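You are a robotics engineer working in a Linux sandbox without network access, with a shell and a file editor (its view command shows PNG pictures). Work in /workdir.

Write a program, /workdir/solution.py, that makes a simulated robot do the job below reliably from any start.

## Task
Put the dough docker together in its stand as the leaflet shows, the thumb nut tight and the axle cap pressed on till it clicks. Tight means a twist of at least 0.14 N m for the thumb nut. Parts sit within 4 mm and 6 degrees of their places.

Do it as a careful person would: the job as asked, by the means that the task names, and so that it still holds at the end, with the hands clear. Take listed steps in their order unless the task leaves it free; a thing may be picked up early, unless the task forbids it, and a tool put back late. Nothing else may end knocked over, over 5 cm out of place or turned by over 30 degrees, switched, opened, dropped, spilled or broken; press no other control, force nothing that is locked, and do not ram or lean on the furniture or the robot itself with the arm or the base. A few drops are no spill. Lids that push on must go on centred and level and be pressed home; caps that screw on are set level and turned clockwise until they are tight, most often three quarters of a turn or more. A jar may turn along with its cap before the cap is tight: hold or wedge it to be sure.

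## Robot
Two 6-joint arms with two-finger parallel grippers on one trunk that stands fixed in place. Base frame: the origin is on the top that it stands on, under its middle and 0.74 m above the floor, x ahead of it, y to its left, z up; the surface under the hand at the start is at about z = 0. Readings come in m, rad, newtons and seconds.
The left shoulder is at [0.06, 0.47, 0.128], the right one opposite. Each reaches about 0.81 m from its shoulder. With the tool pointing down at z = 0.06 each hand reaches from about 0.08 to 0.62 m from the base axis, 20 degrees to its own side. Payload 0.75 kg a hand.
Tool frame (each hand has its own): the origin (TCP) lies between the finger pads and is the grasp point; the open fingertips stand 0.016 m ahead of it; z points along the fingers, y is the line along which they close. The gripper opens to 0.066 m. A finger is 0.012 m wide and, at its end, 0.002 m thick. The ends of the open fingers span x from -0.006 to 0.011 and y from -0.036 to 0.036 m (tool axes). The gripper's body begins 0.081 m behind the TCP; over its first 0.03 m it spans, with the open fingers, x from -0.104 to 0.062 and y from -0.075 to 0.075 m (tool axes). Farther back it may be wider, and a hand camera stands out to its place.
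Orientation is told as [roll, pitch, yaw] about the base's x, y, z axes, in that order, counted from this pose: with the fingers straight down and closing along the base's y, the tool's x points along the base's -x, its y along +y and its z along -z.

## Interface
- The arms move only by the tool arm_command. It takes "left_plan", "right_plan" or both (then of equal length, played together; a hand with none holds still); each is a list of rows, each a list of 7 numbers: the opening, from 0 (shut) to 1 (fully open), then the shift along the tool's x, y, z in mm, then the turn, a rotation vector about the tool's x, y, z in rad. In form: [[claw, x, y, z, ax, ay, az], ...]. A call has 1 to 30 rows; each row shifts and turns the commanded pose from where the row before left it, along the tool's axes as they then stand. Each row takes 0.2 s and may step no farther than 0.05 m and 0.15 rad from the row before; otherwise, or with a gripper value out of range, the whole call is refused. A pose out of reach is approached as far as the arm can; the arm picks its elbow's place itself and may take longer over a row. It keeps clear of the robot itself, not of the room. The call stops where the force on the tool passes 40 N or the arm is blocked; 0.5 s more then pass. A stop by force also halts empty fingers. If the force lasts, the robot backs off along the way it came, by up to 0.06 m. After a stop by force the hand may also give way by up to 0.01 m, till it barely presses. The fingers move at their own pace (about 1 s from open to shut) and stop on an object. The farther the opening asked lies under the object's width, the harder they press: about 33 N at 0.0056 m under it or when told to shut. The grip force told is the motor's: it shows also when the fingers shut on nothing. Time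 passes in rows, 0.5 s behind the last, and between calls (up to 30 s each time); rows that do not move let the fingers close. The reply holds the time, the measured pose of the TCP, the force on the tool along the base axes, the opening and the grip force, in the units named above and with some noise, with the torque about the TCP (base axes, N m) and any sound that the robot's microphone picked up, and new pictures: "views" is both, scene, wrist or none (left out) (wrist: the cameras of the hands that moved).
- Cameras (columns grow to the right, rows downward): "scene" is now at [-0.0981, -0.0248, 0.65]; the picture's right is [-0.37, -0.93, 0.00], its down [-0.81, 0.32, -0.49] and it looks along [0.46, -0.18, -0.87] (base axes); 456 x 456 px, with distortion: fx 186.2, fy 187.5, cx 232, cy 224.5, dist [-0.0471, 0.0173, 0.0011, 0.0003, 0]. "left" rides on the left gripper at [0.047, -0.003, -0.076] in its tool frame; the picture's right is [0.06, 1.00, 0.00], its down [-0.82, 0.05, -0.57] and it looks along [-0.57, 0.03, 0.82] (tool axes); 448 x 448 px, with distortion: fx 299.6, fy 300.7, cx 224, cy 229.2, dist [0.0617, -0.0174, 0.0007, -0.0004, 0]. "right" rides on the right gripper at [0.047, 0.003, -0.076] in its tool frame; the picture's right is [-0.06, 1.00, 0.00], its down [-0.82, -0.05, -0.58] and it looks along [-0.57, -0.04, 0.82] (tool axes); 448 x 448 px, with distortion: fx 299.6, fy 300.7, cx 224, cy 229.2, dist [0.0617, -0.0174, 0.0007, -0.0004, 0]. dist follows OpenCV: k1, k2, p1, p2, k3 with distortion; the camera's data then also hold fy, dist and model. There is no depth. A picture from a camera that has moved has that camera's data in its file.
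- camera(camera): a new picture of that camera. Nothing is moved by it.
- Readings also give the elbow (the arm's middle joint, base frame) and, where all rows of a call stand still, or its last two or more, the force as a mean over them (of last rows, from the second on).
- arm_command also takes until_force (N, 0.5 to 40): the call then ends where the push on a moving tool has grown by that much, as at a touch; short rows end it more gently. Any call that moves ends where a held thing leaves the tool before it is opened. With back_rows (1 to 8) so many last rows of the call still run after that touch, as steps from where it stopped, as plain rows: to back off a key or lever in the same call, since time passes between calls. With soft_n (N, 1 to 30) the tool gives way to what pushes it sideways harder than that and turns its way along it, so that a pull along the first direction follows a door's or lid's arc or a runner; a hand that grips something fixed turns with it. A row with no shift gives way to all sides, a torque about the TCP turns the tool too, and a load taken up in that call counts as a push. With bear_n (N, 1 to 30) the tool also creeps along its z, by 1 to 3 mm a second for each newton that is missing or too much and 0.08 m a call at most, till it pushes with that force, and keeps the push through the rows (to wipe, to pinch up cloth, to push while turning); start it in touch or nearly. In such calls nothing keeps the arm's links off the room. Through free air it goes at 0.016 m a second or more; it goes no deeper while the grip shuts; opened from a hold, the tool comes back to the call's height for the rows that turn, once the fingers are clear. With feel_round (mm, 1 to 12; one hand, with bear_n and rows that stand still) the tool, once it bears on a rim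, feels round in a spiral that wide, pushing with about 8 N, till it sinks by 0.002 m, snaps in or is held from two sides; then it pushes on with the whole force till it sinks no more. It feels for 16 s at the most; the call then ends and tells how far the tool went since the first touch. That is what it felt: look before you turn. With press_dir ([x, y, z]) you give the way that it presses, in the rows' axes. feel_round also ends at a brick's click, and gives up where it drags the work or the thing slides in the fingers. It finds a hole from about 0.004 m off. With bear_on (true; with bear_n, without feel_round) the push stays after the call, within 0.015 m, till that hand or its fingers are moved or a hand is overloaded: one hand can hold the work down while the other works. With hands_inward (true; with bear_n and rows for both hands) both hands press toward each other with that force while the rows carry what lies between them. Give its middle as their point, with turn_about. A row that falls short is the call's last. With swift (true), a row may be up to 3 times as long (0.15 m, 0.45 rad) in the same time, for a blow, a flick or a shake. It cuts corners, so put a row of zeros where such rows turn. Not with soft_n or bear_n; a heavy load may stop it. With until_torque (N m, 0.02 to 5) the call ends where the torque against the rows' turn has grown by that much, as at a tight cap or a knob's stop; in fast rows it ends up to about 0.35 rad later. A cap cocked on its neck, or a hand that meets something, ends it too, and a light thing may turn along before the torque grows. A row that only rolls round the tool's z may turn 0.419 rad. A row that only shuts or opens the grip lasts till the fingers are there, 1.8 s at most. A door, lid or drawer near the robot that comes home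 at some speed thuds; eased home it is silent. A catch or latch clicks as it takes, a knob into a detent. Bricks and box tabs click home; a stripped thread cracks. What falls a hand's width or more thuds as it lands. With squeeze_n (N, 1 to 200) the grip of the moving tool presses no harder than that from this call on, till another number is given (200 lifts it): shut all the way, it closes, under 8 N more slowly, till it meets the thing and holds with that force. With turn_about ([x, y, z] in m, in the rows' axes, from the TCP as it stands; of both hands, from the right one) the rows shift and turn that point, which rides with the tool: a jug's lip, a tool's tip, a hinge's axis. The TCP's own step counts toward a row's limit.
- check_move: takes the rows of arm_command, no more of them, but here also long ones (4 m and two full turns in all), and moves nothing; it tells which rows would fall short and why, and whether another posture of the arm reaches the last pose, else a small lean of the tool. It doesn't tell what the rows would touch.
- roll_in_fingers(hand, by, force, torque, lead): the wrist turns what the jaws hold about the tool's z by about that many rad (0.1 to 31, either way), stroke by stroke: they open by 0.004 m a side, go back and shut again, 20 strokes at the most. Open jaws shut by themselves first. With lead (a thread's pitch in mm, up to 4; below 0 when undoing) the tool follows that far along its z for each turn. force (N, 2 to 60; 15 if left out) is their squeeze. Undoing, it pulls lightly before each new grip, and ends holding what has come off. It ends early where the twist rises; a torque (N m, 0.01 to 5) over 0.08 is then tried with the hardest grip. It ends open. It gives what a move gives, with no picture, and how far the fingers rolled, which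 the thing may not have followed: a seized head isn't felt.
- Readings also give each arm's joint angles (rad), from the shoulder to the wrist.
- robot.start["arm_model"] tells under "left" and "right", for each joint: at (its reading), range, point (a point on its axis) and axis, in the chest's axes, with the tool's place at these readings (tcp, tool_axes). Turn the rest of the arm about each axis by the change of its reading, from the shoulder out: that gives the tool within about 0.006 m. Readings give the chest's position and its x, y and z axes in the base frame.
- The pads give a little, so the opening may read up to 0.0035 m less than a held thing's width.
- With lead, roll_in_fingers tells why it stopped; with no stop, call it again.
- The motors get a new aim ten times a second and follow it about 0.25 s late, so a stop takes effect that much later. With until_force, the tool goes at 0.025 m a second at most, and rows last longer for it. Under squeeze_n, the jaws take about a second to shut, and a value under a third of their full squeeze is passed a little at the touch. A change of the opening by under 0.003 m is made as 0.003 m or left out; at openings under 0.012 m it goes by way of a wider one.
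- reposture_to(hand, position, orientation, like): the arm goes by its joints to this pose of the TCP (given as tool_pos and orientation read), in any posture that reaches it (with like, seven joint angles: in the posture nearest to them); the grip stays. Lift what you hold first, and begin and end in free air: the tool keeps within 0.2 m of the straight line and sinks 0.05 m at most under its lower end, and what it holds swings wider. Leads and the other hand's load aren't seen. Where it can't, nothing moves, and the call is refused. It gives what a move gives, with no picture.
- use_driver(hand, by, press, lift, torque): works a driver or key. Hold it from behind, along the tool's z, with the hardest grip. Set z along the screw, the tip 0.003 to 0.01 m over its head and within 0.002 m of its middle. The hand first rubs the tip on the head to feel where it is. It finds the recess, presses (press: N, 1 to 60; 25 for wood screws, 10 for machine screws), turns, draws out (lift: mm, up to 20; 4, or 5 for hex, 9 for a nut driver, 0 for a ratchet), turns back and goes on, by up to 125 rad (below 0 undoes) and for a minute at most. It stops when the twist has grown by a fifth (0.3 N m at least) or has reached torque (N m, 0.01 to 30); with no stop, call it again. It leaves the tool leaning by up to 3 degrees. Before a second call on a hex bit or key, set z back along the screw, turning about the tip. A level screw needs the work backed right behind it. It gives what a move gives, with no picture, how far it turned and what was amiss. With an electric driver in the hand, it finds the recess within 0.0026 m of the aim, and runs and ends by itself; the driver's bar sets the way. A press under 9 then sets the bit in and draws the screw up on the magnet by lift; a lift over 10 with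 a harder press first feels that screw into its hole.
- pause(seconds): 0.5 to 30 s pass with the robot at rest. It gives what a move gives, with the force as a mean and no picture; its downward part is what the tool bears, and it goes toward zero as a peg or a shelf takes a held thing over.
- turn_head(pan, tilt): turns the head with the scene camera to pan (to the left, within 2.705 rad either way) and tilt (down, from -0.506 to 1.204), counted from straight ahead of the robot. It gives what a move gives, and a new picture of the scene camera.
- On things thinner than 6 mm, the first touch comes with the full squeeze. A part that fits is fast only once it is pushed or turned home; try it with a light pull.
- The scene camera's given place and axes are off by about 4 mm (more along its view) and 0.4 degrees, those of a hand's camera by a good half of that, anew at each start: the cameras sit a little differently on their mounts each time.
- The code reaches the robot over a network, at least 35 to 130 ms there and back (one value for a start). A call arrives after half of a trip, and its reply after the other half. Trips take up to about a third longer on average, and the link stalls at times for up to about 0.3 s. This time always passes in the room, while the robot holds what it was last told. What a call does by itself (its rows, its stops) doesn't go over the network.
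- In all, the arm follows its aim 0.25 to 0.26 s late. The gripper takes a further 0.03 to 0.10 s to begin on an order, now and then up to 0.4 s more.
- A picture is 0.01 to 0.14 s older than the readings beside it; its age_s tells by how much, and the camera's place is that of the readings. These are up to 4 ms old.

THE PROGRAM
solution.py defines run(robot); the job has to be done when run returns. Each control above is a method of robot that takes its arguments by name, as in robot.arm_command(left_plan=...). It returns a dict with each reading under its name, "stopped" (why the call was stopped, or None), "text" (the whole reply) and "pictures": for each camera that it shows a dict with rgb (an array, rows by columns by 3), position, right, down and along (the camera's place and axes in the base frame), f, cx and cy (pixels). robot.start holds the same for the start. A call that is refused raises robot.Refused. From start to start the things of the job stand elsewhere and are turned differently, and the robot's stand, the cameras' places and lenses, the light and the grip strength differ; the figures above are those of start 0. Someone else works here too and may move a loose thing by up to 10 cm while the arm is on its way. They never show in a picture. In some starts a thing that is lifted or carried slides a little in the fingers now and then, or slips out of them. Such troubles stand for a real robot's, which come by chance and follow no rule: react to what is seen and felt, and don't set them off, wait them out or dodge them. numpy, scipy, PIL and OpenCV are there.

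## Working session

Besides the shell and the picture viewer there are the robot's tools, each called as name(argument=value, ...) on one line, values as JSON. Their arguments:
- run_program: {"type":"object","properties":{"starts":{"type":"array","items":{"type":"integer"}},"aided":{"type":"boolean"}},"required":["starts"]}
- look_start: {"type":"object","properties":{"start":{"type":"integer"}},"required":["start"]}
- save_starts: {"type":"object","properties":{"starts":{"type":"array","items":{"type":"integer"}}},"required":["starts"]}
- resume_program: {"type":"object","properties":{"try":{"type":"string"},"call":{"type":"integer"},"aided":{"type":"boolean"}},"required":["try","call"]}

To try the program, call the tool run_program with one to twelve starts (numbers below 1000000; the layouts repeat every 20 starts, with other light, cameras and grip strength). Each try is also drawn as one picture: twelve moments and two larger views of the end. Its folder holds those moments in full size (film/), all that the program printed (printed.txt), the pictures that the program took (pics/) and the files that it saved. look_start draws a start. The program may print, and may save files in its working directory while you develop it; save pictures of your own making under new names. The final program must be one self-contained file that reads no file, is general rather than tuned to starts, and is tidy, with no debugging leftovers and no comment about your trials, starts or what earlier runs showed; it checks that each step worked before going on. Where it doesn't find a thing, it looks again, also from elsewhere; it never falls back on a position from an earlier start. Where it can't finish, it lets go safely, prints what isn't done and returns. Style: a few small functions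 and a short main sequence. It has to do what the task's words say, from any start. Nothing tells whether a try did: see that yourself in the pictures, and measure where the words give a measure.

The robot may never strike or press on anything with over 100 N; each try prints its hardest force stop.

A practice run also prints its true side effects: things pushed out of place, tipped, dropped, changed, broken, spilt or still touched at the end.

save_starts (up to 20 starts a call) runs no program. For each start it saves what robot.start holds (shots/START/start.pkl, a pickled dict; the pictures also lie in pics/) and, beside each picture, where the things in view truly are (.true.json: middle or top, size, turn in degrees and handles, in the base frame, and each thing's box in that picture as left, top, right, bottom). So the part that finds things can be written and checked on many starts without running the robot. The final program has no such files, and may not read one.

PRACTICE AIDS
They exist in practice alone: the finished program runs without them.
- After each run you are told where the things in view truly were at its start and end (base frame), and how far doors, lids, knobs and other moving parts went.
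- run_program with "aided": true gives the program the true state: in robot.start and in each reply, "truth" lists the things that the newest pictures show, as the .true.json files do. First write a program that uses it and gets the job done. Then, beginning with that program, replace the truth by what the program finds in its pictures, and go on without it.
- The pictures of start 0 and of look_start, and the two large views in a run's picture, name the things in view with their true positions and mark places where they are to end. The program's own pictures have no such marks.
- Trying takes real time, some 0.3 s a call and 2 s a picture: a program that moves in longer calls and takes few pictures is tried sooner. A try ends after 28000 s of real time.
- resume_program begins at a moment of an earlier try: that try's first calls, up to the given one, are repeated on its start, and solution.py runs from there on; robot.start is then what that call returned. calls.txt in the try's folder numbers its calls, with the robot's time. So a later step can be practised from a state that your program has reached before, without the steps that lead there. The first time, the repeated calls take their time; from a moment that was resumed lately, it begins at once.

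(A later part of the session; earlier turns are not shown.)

run_program(starts=[180,181,182,183,184,185,186,187,188,189], aided=false)

```text
start 180: the program ran to its end; ended at 1526 s after 755 calls; force stops 0; side effects: none; picture: runs/048_start180/film.png
truly, at the start (base frame, m): docker frame middle [0.369, -0.104, 0.024], turned -90.0 degrees; end disc middle [0.31, -0.3, 0.025], turned -90.0 degrees; pin wheel middle [0.195, 0.162, 0.026], turned -90.0 degrees; spacer middle [0.185, -0.305, 0.025], turned -90.0 degrees; pin wheel middle [0.195, 0.072, 0.026], turned -90.0 degrees; spacer middle [0.185, -0.368, 0.025], turned -90.0 degrees; pin wheel middle [0.285, 0.162, 0.026], turned -90.0 degrees; spacer middle [0.245, -0.305, 0.025], turned -90.0 degrees; pin wheel middle [0.285, 0.072, 0.026], turned -90.0 degrees; spacer middle [0.245, -0.368, 0.025], turned -90.0 degrees; pin wheel middle [0.365, 0.117, 0.026], turned -90.0 degrees; end disc middle [0.31, -0.372, 0.025], turned -90.0 degrees; thumb nut middle [0.453, -0.254, 0.019], turned 156.0 degrees; axle cap middle [0.453, -0.367, 0.021], turned 170.0 degrees; docker stand middle [0.22, -0.13, 0.064], turned -90.0 degrees; docker drying board middle [0.305, -0.1, 0.014], turned -90.0 degrees
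truly, at the end (base frame, m): docker frame middle [0.22, -0.144, 0.11], turned -90.0 degrees; pin wheel middle [0.22, -0.055, 0.105], turned -1.0 degrees; pin wheel middle [0.22, -0.055, 0.062], turned -2.0 degrees; pin wheel middle [0.22, -0.055, 0.149], turned 0.0 degrees; pin wheel middle [0.22, -0.055, 0.084], turned -144.0 degrees; pin wheel middle [0.22, -0.055, 0.127], turned -110.0 degrees; end disc middle [0.22, -0.055, 0.16], turned -162.0 degrees; thumb nut middle [0.22, -0.055, 0.174], turned 161.0 degrees; axle cap middle [0.22, -0.055, 0.195], turned -154.0 degrees; docker stand middle [0.22, -0.13, 0.064], turned -90.0 degrees; docker drying board middle [0.305, -0.1, 0.014], turned -90.0 degrees

start 181: the program ran to its end; ended at 1713 s after 835 calls; force stops 0; side effects: none; picture: runs/048_start181/film.png
truly, at the start (base frame, m): docker frame middle [0.319, -0.054, 0.024], turned -90.0 degrees; end disc middle [0.26, -0.25, 0.025], turned -90.0 degrees; pin wheel middle [0.145, 0.212, 0.026], turned -90.0 degrees; spacer middle [0.135, -0.255, 0.025], turned -90.0 degrees; pin wheel middle [0.145, 0.122, 0.026], turned -90.0 degrees; spacer middle [0.135, -0.318, 0.025], turned -90.0 degrees; pin wheel middle [0.235, 0.212, 0.026], turned -90.0 degrees; spacer middle [0.195, -0.255, 0.025], turned -90.0 degrees; pin wheel middle [0.235, 0.122, 0.026], turned -90.0 degrees; spacer middle [0.195, -0.318, 0.025], turned -90.0 degrees; pin wheel middle [0.315, 0.167, 0.026], turned -90.0 degrees; end disc middle [0.26, -0.322, 0.025], turned -90.0 degrees; thumb nut middle [0.383, -0.234, 0.019], turned 125.0 degrees; axle cap middle [0.391, -0.313, 0.021], turned 108.0 degrees; docker stand middle [0.17, -0.08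, 0.064], turned -90.0 degrees; docker drying board middle [0.255, -0.05, 0.014], turned -90.0 degrees
truly, at the end (base frame, m): docker frame middle [0.169, -0.094, 0.11], turned -90.0 degrees; pin wheel middle [0.169, -0.005, 0.105], turned -35.0 degrees; pin wheel middle [0.17, -0.005, 0.062], turned -35.0 degrees; pin wheel middle [0.169, -0.005, 0.149], turned -1.0 degrees; pin wheel middle [0.17, -0.005, 0.084], turned 111.0 degrees; pin wheel middle [0.169, -0.005, 0.127], turned -1.0 degrees; end disc middle [0.169, -0.005, 0.16], turned -163.0 degrees; thumb nut middle [0.169, -0.005, 0.174], turned 114.0 degrees; axle cap middle [0.168, -0.005, 0.195], turned 0.0 degrees; docker stand middle [0.17, -0.08, 0.064], turned -90.0 degrees; docker drying board middle [0.255, -0.05, 0.014], turned -90.0 degrees
Trouble: the spacer does not go onto the axle

start 182: the program ran to its end; ended at 1547 s after 759 calls; force stops 0; side effects: none; picture: runs/048_start182/film.png
truly, at the start (base frame, m): docker frame middle [0.319, -0.054, 0.024], turned -90.0 degrees; end disc middle [0.26, -0.25, 0.025], turned -90.0 degrees; pin wheel middle [0.145, 0.212, 0.026], turned -90.0 degrees; spacer middle [0.135, -0.255, 0.025], turned -90.0 degrees; pin wheel middle [0.145, 0.122, 0.026], turned -90.0 degrees; spacer middle [0.135, -0.318, 0.025], turned -90.0 degrees; pin wheel middle [0.235, 0.212, 0.026], turned -90.0 degrees; spacer middle [0.195, -0.255, 0.025], turned -90.0 degrees; pin wheel middle [0.235, 0.122, 0.026], turned -90.0 degrees; spacer middle [0.195, -0.318, 0.025], turned -90.0 degrees; pin wheel middle [0.315, 0.167, 0.026], turned -90.0 degrees; end disc middle [0.26, -0.322, 0.025], turned -90.0 degrees; thumb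 nut middle [0.323, -0.2, 0.019], turned 69.0 degrees; axle cap middle [0.401, -0.296, 0.021], turned -129.0 degrees; docker stand middle [0.17, -0.08, 0.064], turned -90.0 degrees; docker drying board middle [0.255, -0.05, 0.014], turned -90.0 degrees
truly, at the end (base frame, m): docker frame middle [0.169, -0.093, 0.11], turned -90.0 degrees; pin wheel middle [0.17, -0.003, 0.105], turned -37.0 degrees; pin wheel middle [0.17, -0.003, 0.062], turned -36.0 degrees; pin wheel middle [0.169, -0.004, 0.149], turned -1.0 degrees; pin wheel middle [0.17, -0.004, 0.084], turned 108.0 degrees; pin wheel middle [0.169, -0.004, 0.127], turned -1.0 degrees; end disc middle [0.169, -0.004, 0.16], turned -164.0 degrees; thumb nut middle [0.169, -0.004, 0.174], turned 146.0 degrees; axle cap middle [0.169, -0.004, 0.195], turned -20.0 degrees; docker stand middle [0.17, -0.08, 0.064], turned -90.0 degrees; docker drying board middle [0.255, -0.05, 0.014], turned -90.0 degrees

start 183: the program ran to its end; ended at 2825 s after 1278 calls; force stops 0; side effects: none; picture: runs/048_start183/film.png
truly, at the start (base frame, m): docker frame middle [0.369, -0.104, 0.024], turned -90.0 degrees; end disc middle [0.31, -0.3, 0.025], turned -90.0 degrees; pin wheel middle [0.195, 0.162, 0.026], turned -90.0 degrees; spacer middle [0.185, -0.305, 0.025], turned -90.0 degrees; pin wheel middle [0.195, 0.072, 0.026], turned -90.0 degrees; spacer middle [0.185, -0.368, 0.025], turned -90.0 degrees; pin wheel middle [0.285, 0.162, 0.026], turned -90.0 degrees; spacer middle [0.245, -0.305, 0.025], turned -90.0 degrees; pin wheel middle [0.285, 0.072, 0.026], turned -90.0 degrees; spacer middle [0.245, -0.368, 0.025], turned -90.0 degrees; pin wheel middle [0.365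, 0.117, 0.026], turned -90.0 degrees; end disc middle [0.31, -0.372, 0.025], turned -90.0 degrees; thumb nut middle [0.365, -0.288, 0.019], turned -83.0 degrees; axle cap middle [0.516, -0.367, 0.009], turned 98.0 degrees; docker stand middle [0.22, -0.13, 0.064], turned -90.0 degrees; docker drying board middle [0.305, -0.1, 0.014], turned -90.0 degrees
truly, at the end (base frame, m): docker frame middle [0.22, -0.144, 0.11], turned -91.0 degrees; end disc middle [0.221, -0.054, 0.051], turned 143.0 degrees; pin wheel middle [0.221, -0.054, 0.105], turned -1.0 degrees; spacer middle [0.221, -0.054, 0.095], turned -55.0 degrees; pin wheel middle [0.221, -0.054, 0.062], turned 177.0 degrees; spacer middle [0.221, -0.054, 0.138], turned -163.0 degrees; pin wheel middle [0.221, -0.055, 0.149], turned 0.0 degrees; spacer middle [0.221, -0.054, 0.073], turned -127.0 degrees; pin wheel middle [0.221, -0.054, 0.084], turned -145.0 degrees; spacer middle [0.221, -0.054, 0.116], turned -127.0 degrees; pin wheel middle [0.221, -0.055, 0.127], turned -110.0 degrees; end disc middle [0.221, -0.055, 0.16], turned -162.0 degrees; thumb nut middle [0.221, -0.055, 0.174], turned -78.0 degrees; axle cap middle [0.595, -0.331, 0.009], turned 157.0 degrees; docker stand middle [0.22, -0.13, 0.064], turned -90.0 degrees; docker drying board middle [0.305, -0.1, 0.014], turned -90.0 degrees
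Trouble: the cap is not where it was
Trouble: a cap is not to be seen
Trouble: a cap is not to be seen
Trouble: a cap is not to be seen
Trouble: a cap is not to be seen
Trouble: a cap is not to be seen
Trouble: a cap is not to be seen
Trouble: a cap is not to be seen
Trouble: a cap is not to be seen
Trouble: a cap is not to be seen
Not done: putting on part 13 (cap), setting the frame upright

start 184: the program ran to its end; ended at 1543 s after 767 calls; force stops 0; side effects: none; picture: runs/048_start184/film.png
truly, at the start (base frame, m): docker frame middle [0.369, -0.104, 0.024], turned -90.0 degrees; end disc middle [0.31, -0.3, 0.025], turned -90.0 degrees; pin wheel middle [0.195, 0.162, 0.026], turned -90.0 degrees; spacer middle [0.185, -0.305, 0.025], turned -90.0 degrees; pin wheel middle [0.195, 0.072, 0.026], turned -90.0 degrees; spacer middle [0.185, -0.368, 0.025], turned -90.0 degrees; pin wheel middle [0.285, 0.162, 0.026], turned -90.0 degrees; spacer middle [0.245, -0.305, 0.025], turned -90.0 degrees; pin wheel middle [0.285, 0.072, 0.026], turned -90.0 degrees; spacer middle [0.245, -0.368, 0.025], turned -90.0 degrees; pin wheel middle [0.365, 0.117, 0.026], turned -90.0 degrees; end disc middle [0.31, -0.372, 0.025], turned -90.0 degrees; thumb nut middle [0.451, -0.277, 0.019], turned -152.0 degrees; axle cap middle [0.44, -0.375, 0.021], turned 41.0 degrees; docker stand middle [0.22, -0.13, 0.064], turned -90.0 degrees; docker drying board middle [0.305, -0.1, 0.014], turned -90.0 degrees
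truly, at the end (base frame, m): docker frame middle [0.22, -0.143, 0.11], turned -90.0 degrees; pin wheel middle [0.22, -0.054, 0.105], turned 0.0 degrees; pin wheel middle [0.22, -0.054, 0.062], turned 175.0 degrees; pin wheel middle [0.221, -0.054, 0.149], turned 0.0 degrees; pin wheel middle [0.22, -0.054, 0.084], turned -145.0 degrees; pin wheel middle [0.221, -0.054, 0.127], turned -108.0 degrees; end disc middle [0.221, -0.054, 0.16], turned -162.0 degrees; thumb nut middle [0.22, -0.054, 0.174], turned -69.0 degrees; axle cap middle [0.22, -0.054, 0.195], turned 78.0 degrees; docker stand middle [0.22, -0.129, 0.064], turned -90.0 degrees; docker drying board middle [0.305, -0.1, 0.014], turned -90.0 degrees

start 185: the program ran to its end; ended at 1755 s after 864 calls; force stops 0; side effects: none; picture: runs/048_start185/film.png
truly, at the start (base frame, m): docker frame middle [0.319, -0.054, 0.024], turned -90.0 degrees; end disc middle [0.26, -0.25, 0.025], turned -90.0 degrees; pin wheel middle [0.145, 0.212, 0.026], turned -90.0 degrees; spacer middle [0.135, -0.255, 0.025], turned -90.0 degrees; pin wheel middle [0.145, 0.122, 0.026], turned -90.0 degrees; spacer middle [0.135, -0.318, 0.025], turned -90.0 degrees; pin wheel middle [0.235, 0.212, 0.026], turned -90.0 degrees; spacer middle [0.195, -0.255, 0.025], turned -90.0 degrees; pin wheel middle [0.235, 0.122, 0.026], turned -90.0 degrees; spacer middle [0.195, -0.318, 0.025], turned -90.0 degrees; pin wheel middle [0.315, 0.167, 0.026], turned -90.0 degrees; end disc middle [0.26, -0.322, 0.025], turned -90.0 degrees; thumb nut middle [0.353, -0.243, 0.019], turned -172.0 degrees; axle cap middle [0.306, -0.355, 0.021], turned 23.0 degrees; docker stand middle [0.17, -0.08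, 0.064], turned -90.0 degrees; docker drying board middle [0.255, -0.05, 0.014], turned -90.0 degrees
truly, at the end (base frame, m): docker frame middle [0.17, -0.093, 0.11], turned -91.0 degrees; pin wheel middle [0.171, -0.004, 0.105], turned -37.0 degrees; pin wheel middle [0.17, -0.004, 0.062], turned -37.0 degrees; pin wheel middle [0.171, -0.004, 0.149], turned -1.0 degrees; pin wheel middle [0.171, -0.004, 0.084], turned 110.0 degrees; pin wheel middle [0.171, -0.003, 0.127], turned -1.0 degrees; end disc middle [0.171, -0.004, 0.16], turned 52.0 degrees; thumb nut middle [0.171, -0.004, 0.174], turned -89.0 degrees; axle cap middle [0.172, -0.004, 0.195], turned 130.0 degrees; docker stand middle [0.17, -0.08, 0.064], turned -90.0 degrees; docker drying board middle [0.255, -0.05, 0.014], turned -90.0 degrees
Trouble: the spacer does not go onto the axle
Trouble: the nut is not where it was
Trouble: stopped in row 4 (right hand): the held thing left the tool

start 186: the program ran to its end; ended at 1601 s after 796 calls; force stops 0; side effects: none; picture: runs/048_start186/film.png
truly, at the start (base frame, m): docker frame middle [0.319, -0.054, 0.024], turned -90.0 degrees; end disc middle [0.26, -0.25, 0.025], turned -90.0 degrees; pin wheel middle [0.145, 0.212, 0.026], turned -90.0 degrees; spacer middle [0.135, -0.255, 0.025], turned -90.0 degrees; pin wheel middle [0.145, 0.122, 0.026], turned -90.0 degrees; spacer middle [0.135, -0.318, 0.025], turned -90.0 degrees; pin wheel middle [0.235, 0.212, 0.026], turned -90.0 degrees; spacer middle [0.195, -0.255, 0.025], turned -90.0 degrees; pin wheel middle [0.235, 0.122, 0.026], turned -90.0 degrees; spacer middle [0.195, -0.318, 0.025], turned -90.0 degrees; pin wheel middle [0.315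, 0.167, 0.026], turned -90.0 degrees; end disc middle [0.26, -0.322, 0.025], turned -90.0 degrees; thumb nut middle [0.335, -0.184, 0.019], turned -32.0 degrees; axle cap middle [0.445, -0.267, 0.01], turned -164.0 degrees; docker stand middle [0.17, -0.08, 0.064], turned -90.0 degrees; docker drying board middle [0.255, -0.05, 0.014], turned -90.0 degrees
truly, at the end (base frame, m): docker frame middle [0.17, -0.094, 0.11], turned -91.0 degrees; pin wheel middle [0.171, -0.005, 0.105], turned -36.0 degrees; pin wheel middle [0.171, -0.005, 0.062], turned -37.0 degrees; pin wheel middle [0.17, -0.005, 0.149], turned 0.0 degrees; pin wheel middle [0.171, -0.005, 0.084], turned 108.0 degrees; pin wheel middle [0.17, -0.005, 0.127], turned -1.0 degrees; end disc middle [0.17, -0.005, 0.16], turned -162.0 degrees; thumb nut middle [0.171, -0.005, 0.174], turned 8.0 degrees; axle cap middle [0.171, -0.005, 0.195], turned 38.0 degrees; docker stand middle [0.17, -0.08, 0.064], turned -90.0 degrees; docker drying board middle [0.255, -0.05, 0.014], turned -90.0 degrees

start 187: the program ran to its end; ended at 1540 s after 787 calls; force stops 0; side effects: none; picture: runs/048_start187/film.png
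truly, at the start (base frame, m): docker frame middle [0.319, -0.054, 0.024], turned -90.0 degrees; end disc middle [0.26, -0.25, 0.025], turned -90.0 degrees; pin wheel middle [0.145, 0.212, 0.026], turned -90.0 degrees; spacer middle [0.135, -0.255, 0.025], turned -90.0 degrees; pin wheel middle [0.145, 0.122, 0.026], turned -90.0 degrees; spacer middle [0.135, -0.318, 0.025], turned -90.0 degrees; pin wheel middle [0.235, 0.212, 0.026], turned -90.0 degrees; spacer middle [0.195, -0.255, 0.025], turned -90.0 degrees; pin wheel middle [0.235, 0.122, 0.026], turned -90.0 degrees; spacer middle [0.195, -0.318, 0.025], turned -90.0 degrees; pin wheel middle [0.315, 0.167, 0.026], turned -90.0 degrees; end disc middle [0.26, -0.322, 0.025], turned -90.0 degrees; thumb nut middle [0.406, -0.195, 0.019], turned -39.0 degrees; axle cap middle [0.373, -0.338, 0.021], turned -21.0 degrees; docker drying board middle [0.255, -0.05, 0.014], turned -90.0 degrees; docker stand middle [0.17, -0.08, 0.064], turned -90.0 degrees
truly, at the end (base frame, m): docker frame middle [0.17, -0.093, 0.11], turned -91.0 degrees; pin wheel middle [0.171, -0.004, 0.105], turned -144.0 degrees; pin wheel middle [0.171, -0.004, 0.062], turned -35.0 degrees; pin wheel middle [0.171, -0.004, 0.149], turned 0.0 degrees; pin wheel middle [0.17, -0.004, 0.084], turned 109.0 degrees; pin wheel middle [0.171, -0.004, 0.127], turned -71.0 degrees; end disc middle [0.171, -0.004, 0.16], turned -169.0 degrees; thumb nut middle [0.171, -0.004, 0.174], turned -32.0 degrees; axle cap middle [0.171, -0.004, 0.195], turned 15.0 degrees; docker stand middle [0.17, -0.08, 0.064], turned -90.0 degrees; docker drying board middle [0.255, -0.05, 0.014], turned -90.0 degrees

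start 188: the program ran to its end; ended at 1540 s after 791 calls; force stops 0; side effects: none; picture: runs/048_start188/film.png
truly, at the start (base frame, m): docker frame middle [0.319, -0.054, 0.024], turned -90.0 degrees; end disc middle [0.26, -0.25, 0.025], turned -90.0 degrees; pin wheel middle [0.145, 0.212, 0.026], turned -90.0 degrees; spacer middle [0.135, -0.255, 0.025], turned -90.0 degrees; pin wheel middle [0.145, 0.122, 0.026], turned -90.0 degrees; spacer middle [0.135, -0.318, 0.025], turned -90.0 degrees; pin wheel middle [0.235, 0.212, 0.026], turned -90.0 degrees; spacer middle [0.195, -0.255, 0.025], turned -90.0 degrees; pin wheel middle [0.235, 0.122, 0.026], turned -90.0 degrees; spacer middle [0.195, -0.318, 0.025], turned -90.0 degrees; pin wheel middle [0.315, 0.167, 0.026], turned -90.0 degrees; end disc middle [0.26, -0.322, 0.025], turned -90.0 degrees; thumb nut middle [0.322, -0.231, 0.019], turned -34.0 degrees; axle cap middle [0.365, -0.414, 0.009], turned 178.0 degrees; docker stand middle [0.17, -0.08, 0.064], turned -90.0 degrees; docker drying board middle [0.255, -0.05, 0.014], turned -90.0 degrees
truly, at the end (base frame, m): docker frame middle [0.169, -0.095, 0.11], turned -90.0 degrees; pin wheel middle [0.17, -0.005, 0.105], turned -37.0 degrees; pin wheel middle [0.17, -0.005, 0.062], turned -36.0 degrees; pin wheel middle [0.17, -0.006, 0.149], turned -1.0 degrees; pin wheel middle [0.17, -0.006, 0.084], turned 107.0 degrees; pin wheel middle [0.17, -0.006, 0.127], turned -2.0 degrees; end disc middle [0.17, -0.006, 0.16], turned -164.0 degrees; thumb nut middle [0.171, -0.006, 0.174], turned 38.0 degrees; axle cap middle [0.171, -0.006, 0.195], turned -170.0 degrees; docker stand middle [0.17, -0.08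, 0.064], turned -90.0 degrees; docker drying board middle [0.255, -0.05, 0.014], turned -90.0 degrees

start 189: the program ran to its end; ended at 1729 s after 852 calls; force stops 0; side effects: none; picture: runs/048_start189/film.png
truly, at the start (base frame, m): docker frame middle [0.319, -0.054, 0.024], turned -90.0 degrees; end disc middle [0.26, -0.25, 0.025], turned -90.0 degrees; pin wheel middle [0.145, 0.212, 0.026], turned -90.0 degrees; spacer middle [0.135, -0.255, 0.025], turned -90.0 degrees; pin wheel middle [0.145, 0.122, 0.026], turned -90.0 degrees; spacer middle [0.135, -0.318, 0.025], turned -90.0 degrees; pin wheel middle [0.235, 0.212, 0.026], turned -90.0 degrees; spacer middle [0.195, -0.255, 0.025], turned -90.0 degrees; pin wheel middle [0.235, 0.122, 0.026], turned -90.0 degrees; spacer middle [0.195, -0.318, 0.025], turned -90.0 degrees; pin wheel middle [0.315, 0.167, 0.026], turned -90.0 degrees; end disc middle [0.26, -0.322, 0.025], turned -90.0 degrees; thumb nut middle [0.394, -0.265, 0.019], turned -68.0 degrees; axle cap middle [0.349, -0.395, 0.009], turned 161.0 degrees; docker stand middle [0.17, -0.08, 0.064], turned -90.0 degrees
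truly, at the end (base frame, m): docker frame middle [0.169, -0.095, 0.11], turned -90.0 degrees; pin wheel middle [0.17, -0.006, 0.105], turned -35.0 degrees; pin wheel middle [0.17, -0.005, 0.062], turned -35.0 degrees; pin wheel middle [0.17, -0.006, 0.149], turned 0.0 degrees; pin wheel middle [0.17, -0.006, 0.084], turned 112.0 degrees; pin wheel middle [0.17, -0.006, 0.127], turned -1.0 degrees; end disc middle [0.17, -0.006, 0.16], turned -162.0 degrees; thumb nut middle [0.17, -0.006, 0.174], turned -66.0 degrees; axle cap middle [0.17, -0.006, 0.195], turned 157.0 degrees; docker stand middle [0.17, -0.08, 0.064], turned -90.0 degrees; docker drying board middle [0.255, -0.05, 0.014], turned -90.0 degrees
```

```bash
cd /workdir && cat src/g_job.py
```

```text
# ---------------------------------------------------------------- the work place

ORDER = ['disc'] + ['wheel', 'spacer'] * 4 + ['wheel', 'disc', 'nut', 'cap']
SPARE_PEG = 0.0675 * X  # from a disc's peg
# Survey views: the point looked at on the board (y toward the arm's side), the hand's height, lean, spin and sway.
SURVEY = [(-0.04, 0.22, 0.21, 0.2, 0.0, 0.0), (-0.04, 0.22, 0.17, 0.0, 1.3, 0.25), (-0.04, 0.22, 0.16, 0.45, 2.6, -0.2),
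          (-0.04, 0.22, 0.19, -0.1, -1.3, -0.2), (-0.04, 0.22, 0.16, 0.5, -2.6, 0.2), (0.03, 0.22, 0.16, -0.2, 0.3, 0.0),
          (-0.06, 0.1, 0.22, 0.4, -2.7, 0.0), (-0.05, -0.08, 0.21, 0.3, 0.0, 0.0), (0.04, 0.0, 0.19, 0.25, 1.0, 0.0),
          (-0.07, 0.0, 0.2, 0.4, 2.7, 0.0)]
# Lean, spin and sway of the hand for looking at one point from several sides.
SIDES = [(0.3, 0.0, -0.4), (0.3, 0.0, 0.4), (0.0, 0.0, 0.0), (0.5, 0.0, 0.0), (0.3, 2.6, 0.0), (-0.2, 0.0, 0.35),
         (-0.2, 0.0, -0.35), (0.6, -2.6, 0.3), (0.6, 0.0, 0.5), (-0.4, 0.0, 0.0)]


class Bench:
    """The two arms and what is known of the things in front of them."""

    def __init__(self, robot):
        self.robot = robot
        self.arms = self.left, self.right = Arm(robot, 'left'), Arm(robot, 'right')
        self.board = self.leaflet = self.stand = self.frame = None
        self.loose = []  # kind and pose of each part that lies about
        self.pegs, self.snags = [], []  # places of the board's pegs, and where the fingers have met something
        self.stack = []  # the kinds that are on the axle
        self.last_seen = None  # where a part that is missed was last
        self.lifted_from = None  # the tool's pose where it took the frame
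        self.clicks = 0  # how many had been heard before the newest part came to the axle
        self.round = 0  # counts the failures, so that each new attempt differs

    def other(self, arm):
        return self.right if arm is self.left else self.left

    def by_reach(self, place):
        return sorted(self.arms, key=lambda arm: bool(arm.load) + norm(place - arm.shoulder))

    def on_axle(self, place):
        local = self.frame.inverse() @ place if self.frame else -Z
        return norm(local[:2]) < 0.02 and COLLAR_TOP < local[2] < TIP + 0.025

    def cap_clicked(self):
        return sum(arm.clicks for arm in self.arms) > self.clicks

    def forget(self, pose):
        self.loose, self.last_seen = [part for part in self.loose if part[1] is not pose], pose.p

    def stacked(self):
        return [(kind, self.frame @ Pose(stack_top(self.stack[:i + 1]) * Z)) for i, kind in enumerate(self.stack)]

    def is_new(self, kind, pose):
        """Whether a part can be at a pose, and none is known there."""
        centre = centre_of(kind, pose)
        known = self.on_axle(centre) or any(norm(centre - centre_of(*part)) < 0.008 for part in self.loose)
        sunk = self.stand and in_plate(self.stand, pose @ body_of(kind))
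        return not (known or sunk or behind_leaflet(self.leaflet, centre))

    def screens(self, parts):
        """Balls round what may hide a part or be taken for one: some loose parts, and all else that is known."""
        found = [balls(centre_of(kind, pose), RADIUS[kind] + 0.002) for kind, pose in parts + self.stacked()]
        found += [trunk_balls(self.arms)] + ([frame_balls(self.frame)] if self.frame else [])
        if self.stand:
            stand = stand_balls(self.stand)
            found.append(stand[stand[:, 2] > PLATE_TOP])
        return np.vstack(found) + [0, 0, 0, 0.002]

    def layers(self):
        """What a search leaves out of a picture, with the height it looks at. After a mishap a part may lie on top of another."""
        return [(self.screens(self.loose), BOARD_TOP)] + [(self.screens([]), PEG_SEAT + HEIGHT['wheel'])] * (self.round > 0)

    def obstacles(self, arm, without=None):
        found = [trunk_balls(self.arms)] + [balls(peg, 0.004) for peg in self.pegs + self.snags]
        found += [part_balls(kind, pose) for kind, pose in self.loose if pose is not without]
        if self.frame and without is not self.frame:
            found += [frame_balls(self.frame)] + [part_balls(*part) for part in self.stacked()]
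        if self.other(arm).load:
            found.append(arm_balls(self.other(arm)))
        if self.leaflet:
            found.append(leaflet_balls(self.leaflet))
        if self.stand:
            found.append(stand_balls(self.stand))
        return np.vstack(found)

    def routes(self, arm, end):
        """Lists of postures to pass on the way to another: none, then higher ones, then random ones."""
        yield []
        ends = [(arm.pose(q), q) for q in (arm.q, end)]
        for height in (0.1, 0.16, 0.22, 0.27, 0.31):
            stops = [arm.joints(pose + (height - pose.p[2]) * Z, q) for pose, q in ends if pose.p[2] < height]
            stops = [q for q in stops if q is not None]
            yield stops
            for share in (0.25, 0.6) * (height > 0.2):
                yield [q + share * (arm.rest() - q) * [0, 1, 1, 0, 0, 0] for q in stops or (arm.q, end)]
        chance = np.random.default_rng(self.round)
        for _ in range(300):
            yield [np.clip(q + chance.normal(size=6) * 0.3 - 0.2 * np.eye(6)[1], JOINT_LOW, JOINT_HIGH) for q in (arm.q, end)]

    def go(self, arm, end):
        """Takes an arm through free air to a posture, on a way that keeps clear."""
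        things = np.vstack([self.obstacles(arm), arm_balls(self.other(arm))])

        def room(q):
            return clearance(arm, q, things, arm.gap, bool(arm.load))

        ends = [(arm.pose(q).p, room(q) - 0.003) for q in (arm.q, end)]
        for stops in self.routes(arm, end):
            legs = list(zip([arm.q] + stops, stops + [end]))
            if all(room(q) > min(0.022, *(own + 0.2 * max(norm(arm.pose(q).p - place) - 0.02, 0) for place, own in ends))
                   for a, b in legs for q in arm.arc(a, b, 0.5)):
                return arm.follow([q for a, b in legs for q in arm.arc(a, b) + [b]][:-1])
        raise Failed(f'there is no free way for the {arm.name} arm')

    def park(self, arm):
        if norm(arm.q - arm.rest()) > 0.1:
            self.go(arm, arm.rest())

    def travel(self, arm, goal):
        """Takes a hand to a pose; the other makes way unless it holds something."""
        end = arm.joints(goal)
        if end is None:
            raise Failed(f'the {arm.name} arm cannot reach that far')
        if not self.other(arm).load:
            self.park(self.other(arm))
        self.go(arm, end)

    def look_at(self, arm, target, height, lean, spin, sway, screens=np.zeros((0, 4))):
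        """A picture of a point, or None if the hand cannot get there or one of some balls would hide the point."""
        R = arm.downward(target, lean, spin, sway)
        sight, lens = R @ [-0.3, 0, 0.95], R @ arm.mount.p
        goal = Pose(target - lens + sight * (height - target[2] + lens[2]) / sight[2], R)
        q = arm.joints(goal)
        if q is None or in_the_way(screens, target, goal.p + lens) or clearance(arm, q, self.obstacles(arm)) < 0.022:
            return None
        self.travel(arm, goal)
        return arm.look()

    def look_round(self, arm, target, height, count=3, first=0, **options):
        """Pictures of a point from several sides."""
        if arm.claw < 1:
            arm.grip(FULL_GAP)
        views, sides = [], np.roll(SIDES, -first, 0)
        for more, side in product((0, 0.06, 0.12), sides):
            view = len(views) < count and self.look_at(arm, target, height + more, *side, **options)
            views += [view] * bool(view)
        return views

    def find_board(self):
        for pan, tilt in ((-0.1, 1.1), (0.3, 0.9), (-0.5, 0.9), (0.0, 0.7)):
            view = View(self.robot.turn_head(pan=pan, tilt=tilt)['pictures']['scene'])
            self.board = board_in(view)
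            if self.board:
                self.leaflet = leaflet_in(view, self.board)
                return
        raise Failed('the board is not to be seen')

    def survey(self):
        """Calibrates the arms and finds the rings, the stand and the frame."""
        for arm in self.arms:
            self.park(arm)
        self.find_board()
        survey, views = Survey(self.arms), []
        blue = self.board @ grid(0.4, 0.02, BOARD_SIZE[0] * X, BOARD_SIZE[1] * Y)
        for arm in self.arms:
            known = False
            for x, y, height, lean, spin, sway in np.roll(SURVEY, self.round, 0):
                target = self.board @ [x, y * arm.side, 0.02]
                view = self.look_at(arm, target, height + 0.01 * self.round, lean, -spin * arm.side, -sway * arm.side)
                if view and not known:
                    known = find_camera(arm, view)
                    view = View(view.picture, arm)
                if view and known:
                    views.append(view)
                    arm.gains = view.gains = balance([own for own in views if own.arm is arm], blue, BOARD_COLOUR)
                    survey.add(view, self.board)
            if sum(view.arm is arm for view, _, _ in survey.sights) < 6:
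                raise Failed(f'the {arm.name} hand does not see the rings')
        survey.adjust(30)
        print('  gains', self.left.gains, self.right.gains, 'marks', len(survey.kinds), 'spread %.2f' % survey.spread)  # dbg
        print('survey %.2f' % survey.spread, len(survey.kinds), len(survey.sights))  # dbg
        if survey.spread > 0.3:
            raise Failed('the pictures do not agree')
        for view in views:
            view.camera = view.arm.pose(view.q) @ view.arm.mount
        board = best_fit(views, board_shape, [self.board], [0.004, 0.004, 0, 0, 0, 0.02], 0.024)[0]
        self.board, self.leaflet = board, board @ self.board.inverse() @ self.leaflet
        self.loose = [(kind, with_pins(views, Pose(mark)) if kind == 'wheel' else Pose(mark))
                      for i, (kind, mark) in enumerate(zip(survey.kinds, survey.marks))
                      if sum(i in marks for _, marks, _ in survey.sights) > 1]
        self.pegs = [np.r_[(pose.p + self.board.R @ shift)[:2], BOARD_TOP + 0.011]
                     for kind, pose in self.loose for shift in [0 * X] + [SPARE_PEG] * (kind == 'disc')]
        views = [view for view in views if norm((view.camera.p - self.board.p)[:2]) < 0.22]
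        self.stand, self.frame = stand_in(views, self.board), frame_in(views, self.board)

    def sweep(self, start, height):
        """Pictures of the board and the table round it, from a place outward, each with the point looked at."""
        targets = [self.board @ [x, y, 0] for x in (-0.2, -0.02, 0.16) for y in np.linspace(-0.36, 0.36, 5)]
        for target in [np.r_[start[:2], BOARD_TOP]] + sorted(targets, key=lambda target: norm(target - start)):
            for view in self.look_round(self.by_reach(target)[0], target, height, 1, 2 + self.round):
                yield view, target

    def find(self, name, finder, start, middle=0 * Z):
        """The pose of the stand or the frame, looked for anew."""
        for view, _ in self.sweep(start, 0.27):
            rough = finder([view], self.board)
            pose = rough and finder(self.look_round(view.arm, rough @ middle, 0.25, 4, self.round), self.board)
            print(' find', name, rough and desc(rough), pose and desc(pose))  # dbg
            if pose:
                return pose
        raise Failed(f'the {name} is not to be seen')

    def locate(self, kind, near):
        """Looks closely at a place and notes the part that lies there, if any."""
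        views, screens = [], self.screens(self.loose)
        for arm in self.by_reach(near):
            views += self.look_round(arm, near, 0.13, 3 - len(views), self.round, screens=screens) if len(views) < 2 else []
        if len(views) < 2:
            return None
        fits = [part_in([view.without(screens) for view in views], kind, near) for screens, _ in self.layers()]
        print(' locate', kind, (near * 1000).round(), *['%s share %.2f new %d' % (desc(p), s, self.is_new(kind, p)) for p, s in fits], len(views))  # dbg
        pose, share = max((result for result in fits if self.is_new(kind, result[0])), key=lambda result: result[1], default=(None, 0))
        if share < 0.45:
            return None
        self.loose.append((kind, pose))
        return pose

    def candidates(self, view, kind, middle):
        """The places at which a picture seems to show a new part."""
        for screens, ground in self.layers():
            masked = view.without(screens)
            for spot in spots(masked, kind, ground + HEIGHT[kind], middle, 0.16)[:6]:
                if not behind_leaflet(self.leaflet, spot):
                    pose, share = part_in([masked], kind, spot)
                    if share > max(0.6 - 0.05 * self.round, 0.4) and self.is_new(kind, pose):
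                        yield spot

    def search(self, kind):
        """Looks for a part that is not yet known."""
        tried = []
        for view, target in self.sweep(self.board @ [0.12, -0.22, 0] if self.last_seen is None else self.last_seen, 0.2):
            for spot in self.candidates(view, kind, target):
                if all(norm(spot - other) > 0.012 for other in tried):
                    tried.append(spot)
                    if self.locate(kind, spot):
                        return
        raise Failed(f'a {kind} is not to be seen')

    def find_parts(self, wanted=ORDER):
        for kind in wanted:
            while sum(other == kind for other, _ in self.loose) < wanted.count(kind):
                self.search(kind)
```

View /workdir/runs/048_start183/film.png

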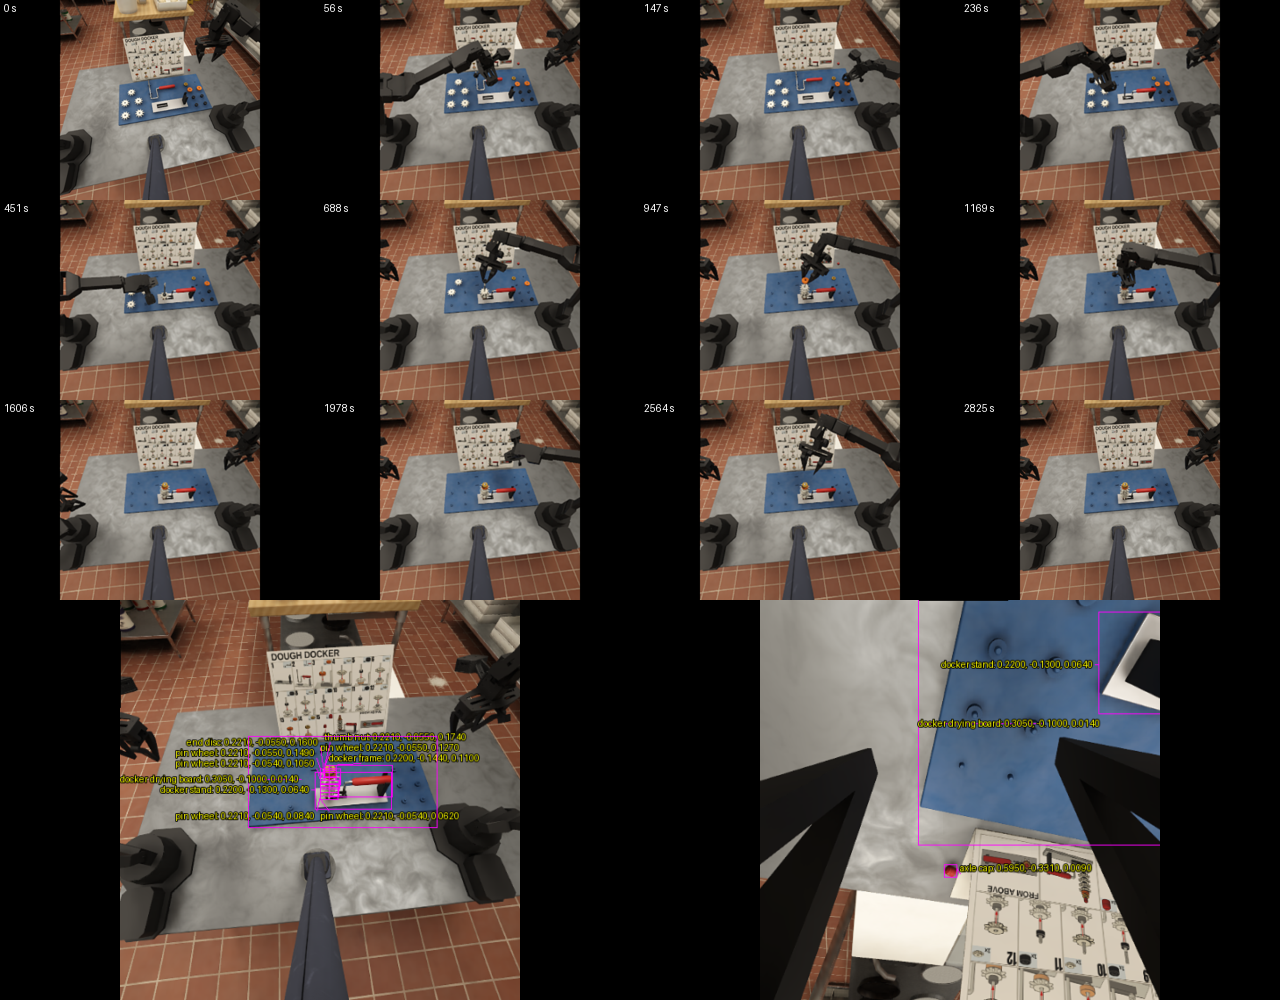

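```bash
cd /workdir && ls runs/048_start183/pics | grep png | wc -l; ls runs/048_start183/pics | grep png | tail -150 | tr '\n' ' '; tail -5 runs/048_start183/calls.txt | cut -c1-200
```

```text
349
240_right.png 242_right.png 249_right.png 251_right.png 255_left.png 266_left.png 269_left.png 271_left.png 279_left.png 281_left.png 288_left.png 290_left.png 295_right.png 306_right.png 309_right.png 311_right.png 319_right.png 321_right.png 327_right.png 329_right.png 335_left.png 345_left.png 348_left.png 350_left.png 358_left.png 360_left.png 366_left.png 368_left.png 373_right.png 383_right.png 386_right.png 388_right.png 396_right.png 398_right.png 404_right.png 406_right.png 411_left.png 422_left.png 425_left.png 427_left.png 434_left.png 436_left.png 443_left.png 445_left.png 450_right.png 460_right.png 464_right.png 466_right.png 473_right.png 475_right.png 481_right.png 483_right.png 488_left.png 498_left.png 501_left.png 503_left.png 510_left.png 512_left.png 519_left.png 521_left.png 525_right.png 535_right.png 538_right.png 540_right.png 548_right.png 550_right.png 556_right.png 558_right.png 561_right.png 571_right.png 574_right.png 576_right.png 584_right.png 586_right.png 593_right.png 595_right.png 810_right.png 812_right.png 815_right.png 821_right.png 823_right.png 826_right.png 828_right.png 830_right.png 832_right.png 834_right.png 836_right.png 838_right.png 841_right.png 843_right.png 845_right.png 847_right.png 849_right.png 851_right.png 853_right.png 855_right.png 860_left.png 863_right.png 866_left.png 868_left.png 870_left.png 873_left.png 876_left.png 882_right.png 884_right.png 887_right.png 889_right.png 891_right.png 893_right.png 895_right.png 897_right.png 899_right.png 901_right.png 903_right.png 907_left.png 911_right.png 915_left.png 917_left.png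 919_left.png 921_left.png 923_left.png 929_right.png 931_right.png 934_right.png 936_right.png 938_right.png 940_right.png 943_right.png 946_right.png 948_right.png 950_right.png 952_right.png 954_right.png 956_right.png 959_right.png 961_right.png 963_right.png 966_right.png 968_right.png 970_right.png 972_right.png 977_left.png 980_right.png 983_left.png 985_left.png 987_left.png 989_left.png 991_left.png 996_right.png 998_right.png 1274 2818.1 s arm_command
1275 2818.8 s arm_command
1276 2821.0 s arm_command
1277 2821.8 s arm_command
1278 2825.0 s arm_command
```

```bash
cd /workdir && cat src/f_room.py; cat dev/data.py | head -60
```

```text
# ---------------------------------------------------------------- keeping clear

BODY = np.array([[[-0.04, -0.075, -0.135], [0.062, 0.075, -0.081]], [[-0.104, -0.035, -0.14], [0, 0.035, -0.081]]])
FINGER_BOXES = np.array([[[-0.005, 0, 0.005], [0.011, 0.005, 0.017]], [[-0.013, 0, -0.015], [0.014, 0.015, 0.005]],
                         [[-0.025, 0, -0.045], [0.02, 0.026, -0.015]], [[-0.035, 0, -0.081], [0.025, 0.04, -0.045]]])
LOAD = np.array([[[-0.025, -0.03, -0.005], [0.03, 0.03, 0.025]]])


def balls(points, radius):
    points = np.atleast_2d(points)
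    return np.c_[points, np.full(len(points), radius)]


def clearance(arm, q, things, gap=FULL_GAP, load=False):
    """The least room between an arm and a set of balls, or between its gripper's body and the board."""
    tool, places = arm.pose(q), arm.links(q)[1]
    finger = FINGER_BOXES + gap / 2 * Y
    boxes = np.vstack([BODY, finger, np.sort(finger * [1, -1, 1], axis=1)] + [LOAD] * load)
    local = (tool.inverse() @ things[:, :3])[:, None]
    room = [(norm(local - np.clip(local, boxes[:, 0], boxes[:, 1])).min(1) - things[:, 3]).min()]
    for a, b in ((places[2], places[3]), (places[3], tool @ (-0.14 * Z))):
        along = np.clip((things[:, :3] - a) @ (b - a) / norm(b - a) ** 2, 0, 1)
        room.append((norm(things[:, :3] - a - along[:, None] * (b - a)) - things[:, 3]).min() - 0.035)
    room.append(tool.p[2] + np.min((boxes if load else BODY) * tool.R[2], axis=1).sum(1).min() - BOARD_TOP)
    return min(room)


def arm_balls(arm):
    tool, places = arm.pose(), arm.links(arm.q)[1]
    return np.vstack([balls(between(places[2], places[3], 10), 0.04), balls(between(places[3], tool @ (-0.05 * Z), 6), 0.04),
                      balls(tool @ np.array([[-0.07, 0, -0.11], [0.02, 0.04, -0.11], [0.02, -0.04, -0.11]]), 0.045),
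                      balls(tool @ between(-arm.gap / 2 * Y, arm.gap / 2 * Y, 3), 0.02)])


def trunk_balls(arms):
    """The head's pole and the feet of the arms."""
    feet = [balls(between(arm.shoulder * [1, 1, 0], arm.shoulder + 0.03 * Z, 6), 0.06) for arm in arms]
    return np.vstack(feet + [balls(between(0 * Z, 0.04 * Z, 3), 0.048), balls(between(0.08 * Z, [-0.08, 0, 0.6], 25), 0.034)])


def in_the_way(things, place, eye):
    """Whether any of some balls stands between a place and an eye."""
    sight, offsets = unit(eye - place), things[:, :3] - place
    return np.any((offsets @ sight > 0.03) & (norm(np.cross(offsets, sight)) < things[:, 3] + 0.008))


def behind_leaflet(leaflet, place):
    x, y, _ = leaflet.inverse() @ place
    return x > 0.004 and abs(y) < LEAFLET_HALF[1] + 0.2 * x


def in_plate(stand, points):
    """Whether any of some points lies well inside the stand's plate."""
    local = stand.inverse() @ points
    return np.any(np.c_[np.abs(local[:, :2]) - PLATE[:2], local[:, 2]].max(1) < -0.004)


def leaflet_balls(leaflet):
    lines = [(share * LEAFLET_RISE, min(0.07 * share, 0.012)) for share in np.linspace(0, 1, 22) ** 1.3]
    return np.vstack([balls(leaflet @ between(line - LEAFLET_HALF, line + LEAFLET_HALF, 28 if size > 0.01 else 56), size)
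                      for line, size in lines])


def stand_balls(stand):
    post = [between([x, -0.096, 0], [x, -0.096, 0.086], 10) for x in (-0.012, 0, 0.012)]
    plate = [between([x, -0.11, -0.008], [x, 0.11, -0.008], 18) for x in np.linspace(-0.028, 0.028, 5)]
    return balls(stand @ np.vstack(post + plate + [between([0, 0.02, 0.006], [0, 0.08, 0.006], 6)]), 0.009)


def frame_balls(frame):
    corners = [TIP * Z, 0 * Z, -BAR * Y, on_handle(BAR), on_handle(HANDLE_START)]
    wire = np.vstack([between(a, b, 14) for a, b in zip(corners, corners[1:])])
    return np.vstack([balls(frame @ wire, WIRE), balls(frame @ between(on_handle(HANDLE_START + 0.01), on_handle(HANDLE_END - 0.01), 10), HANDLE_RADIUS)])


def part_balls(kind, pose):
    size, height = PIN_REACH if kind == 'wheel' else RADIUS[kind], HEIGHT[kind] / 2
    return balls(pose @ np.vstack([rim(size - height, -height, 10)[:, :3], -height * Z]), height)

import sys; sys.path.insert(0,'/workdir/dev')
from S import *
import S, pickle, glob
np.set_printoptions(precision=4, suppress=True, linewidth=200)
def load(run):
    log,extra=pickle.load(open(f'/workdir/runs/{run}/log.pkl','rb')); return log,extra
class Fake:
    def __init__(s,log): s.start=log[0][2]
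def truth(log,upto=None):
    T={}
    for n,k,r in log[:upto]:
        for t in r.get('truth',[]): T[(t['name'],)+(tuple(t['centre'][:2]) if t['name'] in('spacer','end disc','pin wheel') else ())]=t
    return list(T.values())
def show(v,k=1,gamma=.7):
    im=((np.clip(v.image,0,255)/255)**gamma*255).astype(np.uint8)
    return cv2.resize(im,None,fx=k,fy=k,interpolation=cv2.INTER_CUBIC)
def sheet(ims,path,cols=None):
    cols=cols or max(1,min(len(ims),1900//ims[0].shape[1])); ims=[cv2.resize(np.ascontiguousarray(i),ims[0].shape[1::-1]) for i in ims]
    ims=ims+[ims[0]*0]*(-len(ims)%cols)
    cv2.imwrite(path,np.vstack([np.hstack(ims[i:i+cols]) for i in range(0,len(ims),cols)])[...,::-1])
def overlay(v,items,size=380,margin=12,centre=None,half=None,label='',gamma=.7,raw=None,dots=True):
    """items: (shape,pose) pairs; crops round them"""
    P=[]
    for shape,pose in items:
        p,t,tint=visible_outline(v,shape,pose)
        if len(p):
            uv=v.project(pose@p); off,pw=v.edges(uv,v.normals(pose@p,t@pose.R.T),tint,1.5); P.append(np.c_[uv,(np.abs(off)<.8)&(pw>2.4)])
    P=np.vstack(P) if P else np.zeros((0,3))
    if centre is None:
        centre=(P[:,:2].min(0)+P[:,:2].max(0))/2 if len(P) else np.array([224,224.])
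    if half is None: half=np.ptp(P[:,:2],axis=0).max()/2+margin if len(P) else 224
    k=size/2/half; A=np.array([[-k,0,size/2+k*centre[0]],[0,-k,size/2+k*centre[1]]])
    if not v.arm: A=np.array([[k,0,size/2-k*centre[0]],[0,k,size/2-k*centre[1]]])
    im=cv2.warpAffine(((np.clip(v.raw if hasattr(v,'raw') else v.image,0,255)/255)**gamma*255).astype(np.uint8),A,(size,size),flags=cv2.INTER_CUBIC)
    if dots:
        for u,w,g in P: cv2.circle(im,tuple(int(round(x*8)) for x in A@[u,w,1]),9,(0,255,0) if g else (255,0,255),-1,cv2.LINE_AA,3)
    cv2.putText(im,str(label),(3,12),0,.42,(255,255,0))
    return im
def views_of(log,arms=None,lo=0,hi=None):
    arms=arms or {h:Arm(Fake(log),h) for h in ('left','right')}
    for i,(n,k,r) in list(enumerate(log))[lo:hi]:
        for h,a in arms.items():
            if h+'_tool_pos' in r: a.read(r)
            if i and h in r.get('pictures',{}):
                v=View(r['pictures'][h],a); v.raw=r['pictures'][h]['rgb']; v.i=i; yield v
def calibrated(run):
    log,_=load(run); cal,marks,kinds,board=pickle.load(open('/workdir/tmp/cal2.pkl','rb'))[run]
    arms={h:Arm(Fake(log),h) for h in ('left','right')}
    for h,a in arms.items(): a.error,a.mount=cal[h]
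    return log,list(views_of(log,arms)),marks,kinds,board
KIND={'end disc':'disc','spacer':'spacer','pin wheel':'wheel'}
def true_views(run):
    """views with cameras calibrated against the true ring places"""
    log,V,marks,kinds,board=calibrated(run)
    T=[(KIND[t['name']],np.r_[t['centre'][:2],t['foot_top_z'][1]]) for t in truth(log) if t['name'] in KIND]
    obs=[]
    for v in V:
        for k,m in zip(kinds[:11],marks[:11]):
            if norm(m-v.camera.p)<.4 and v.shows(m[None])[0]:
                p,s,c=fit([v],ring(k),Pose(m),[.005]*3+[0]*3,(3,2,1.5))
```

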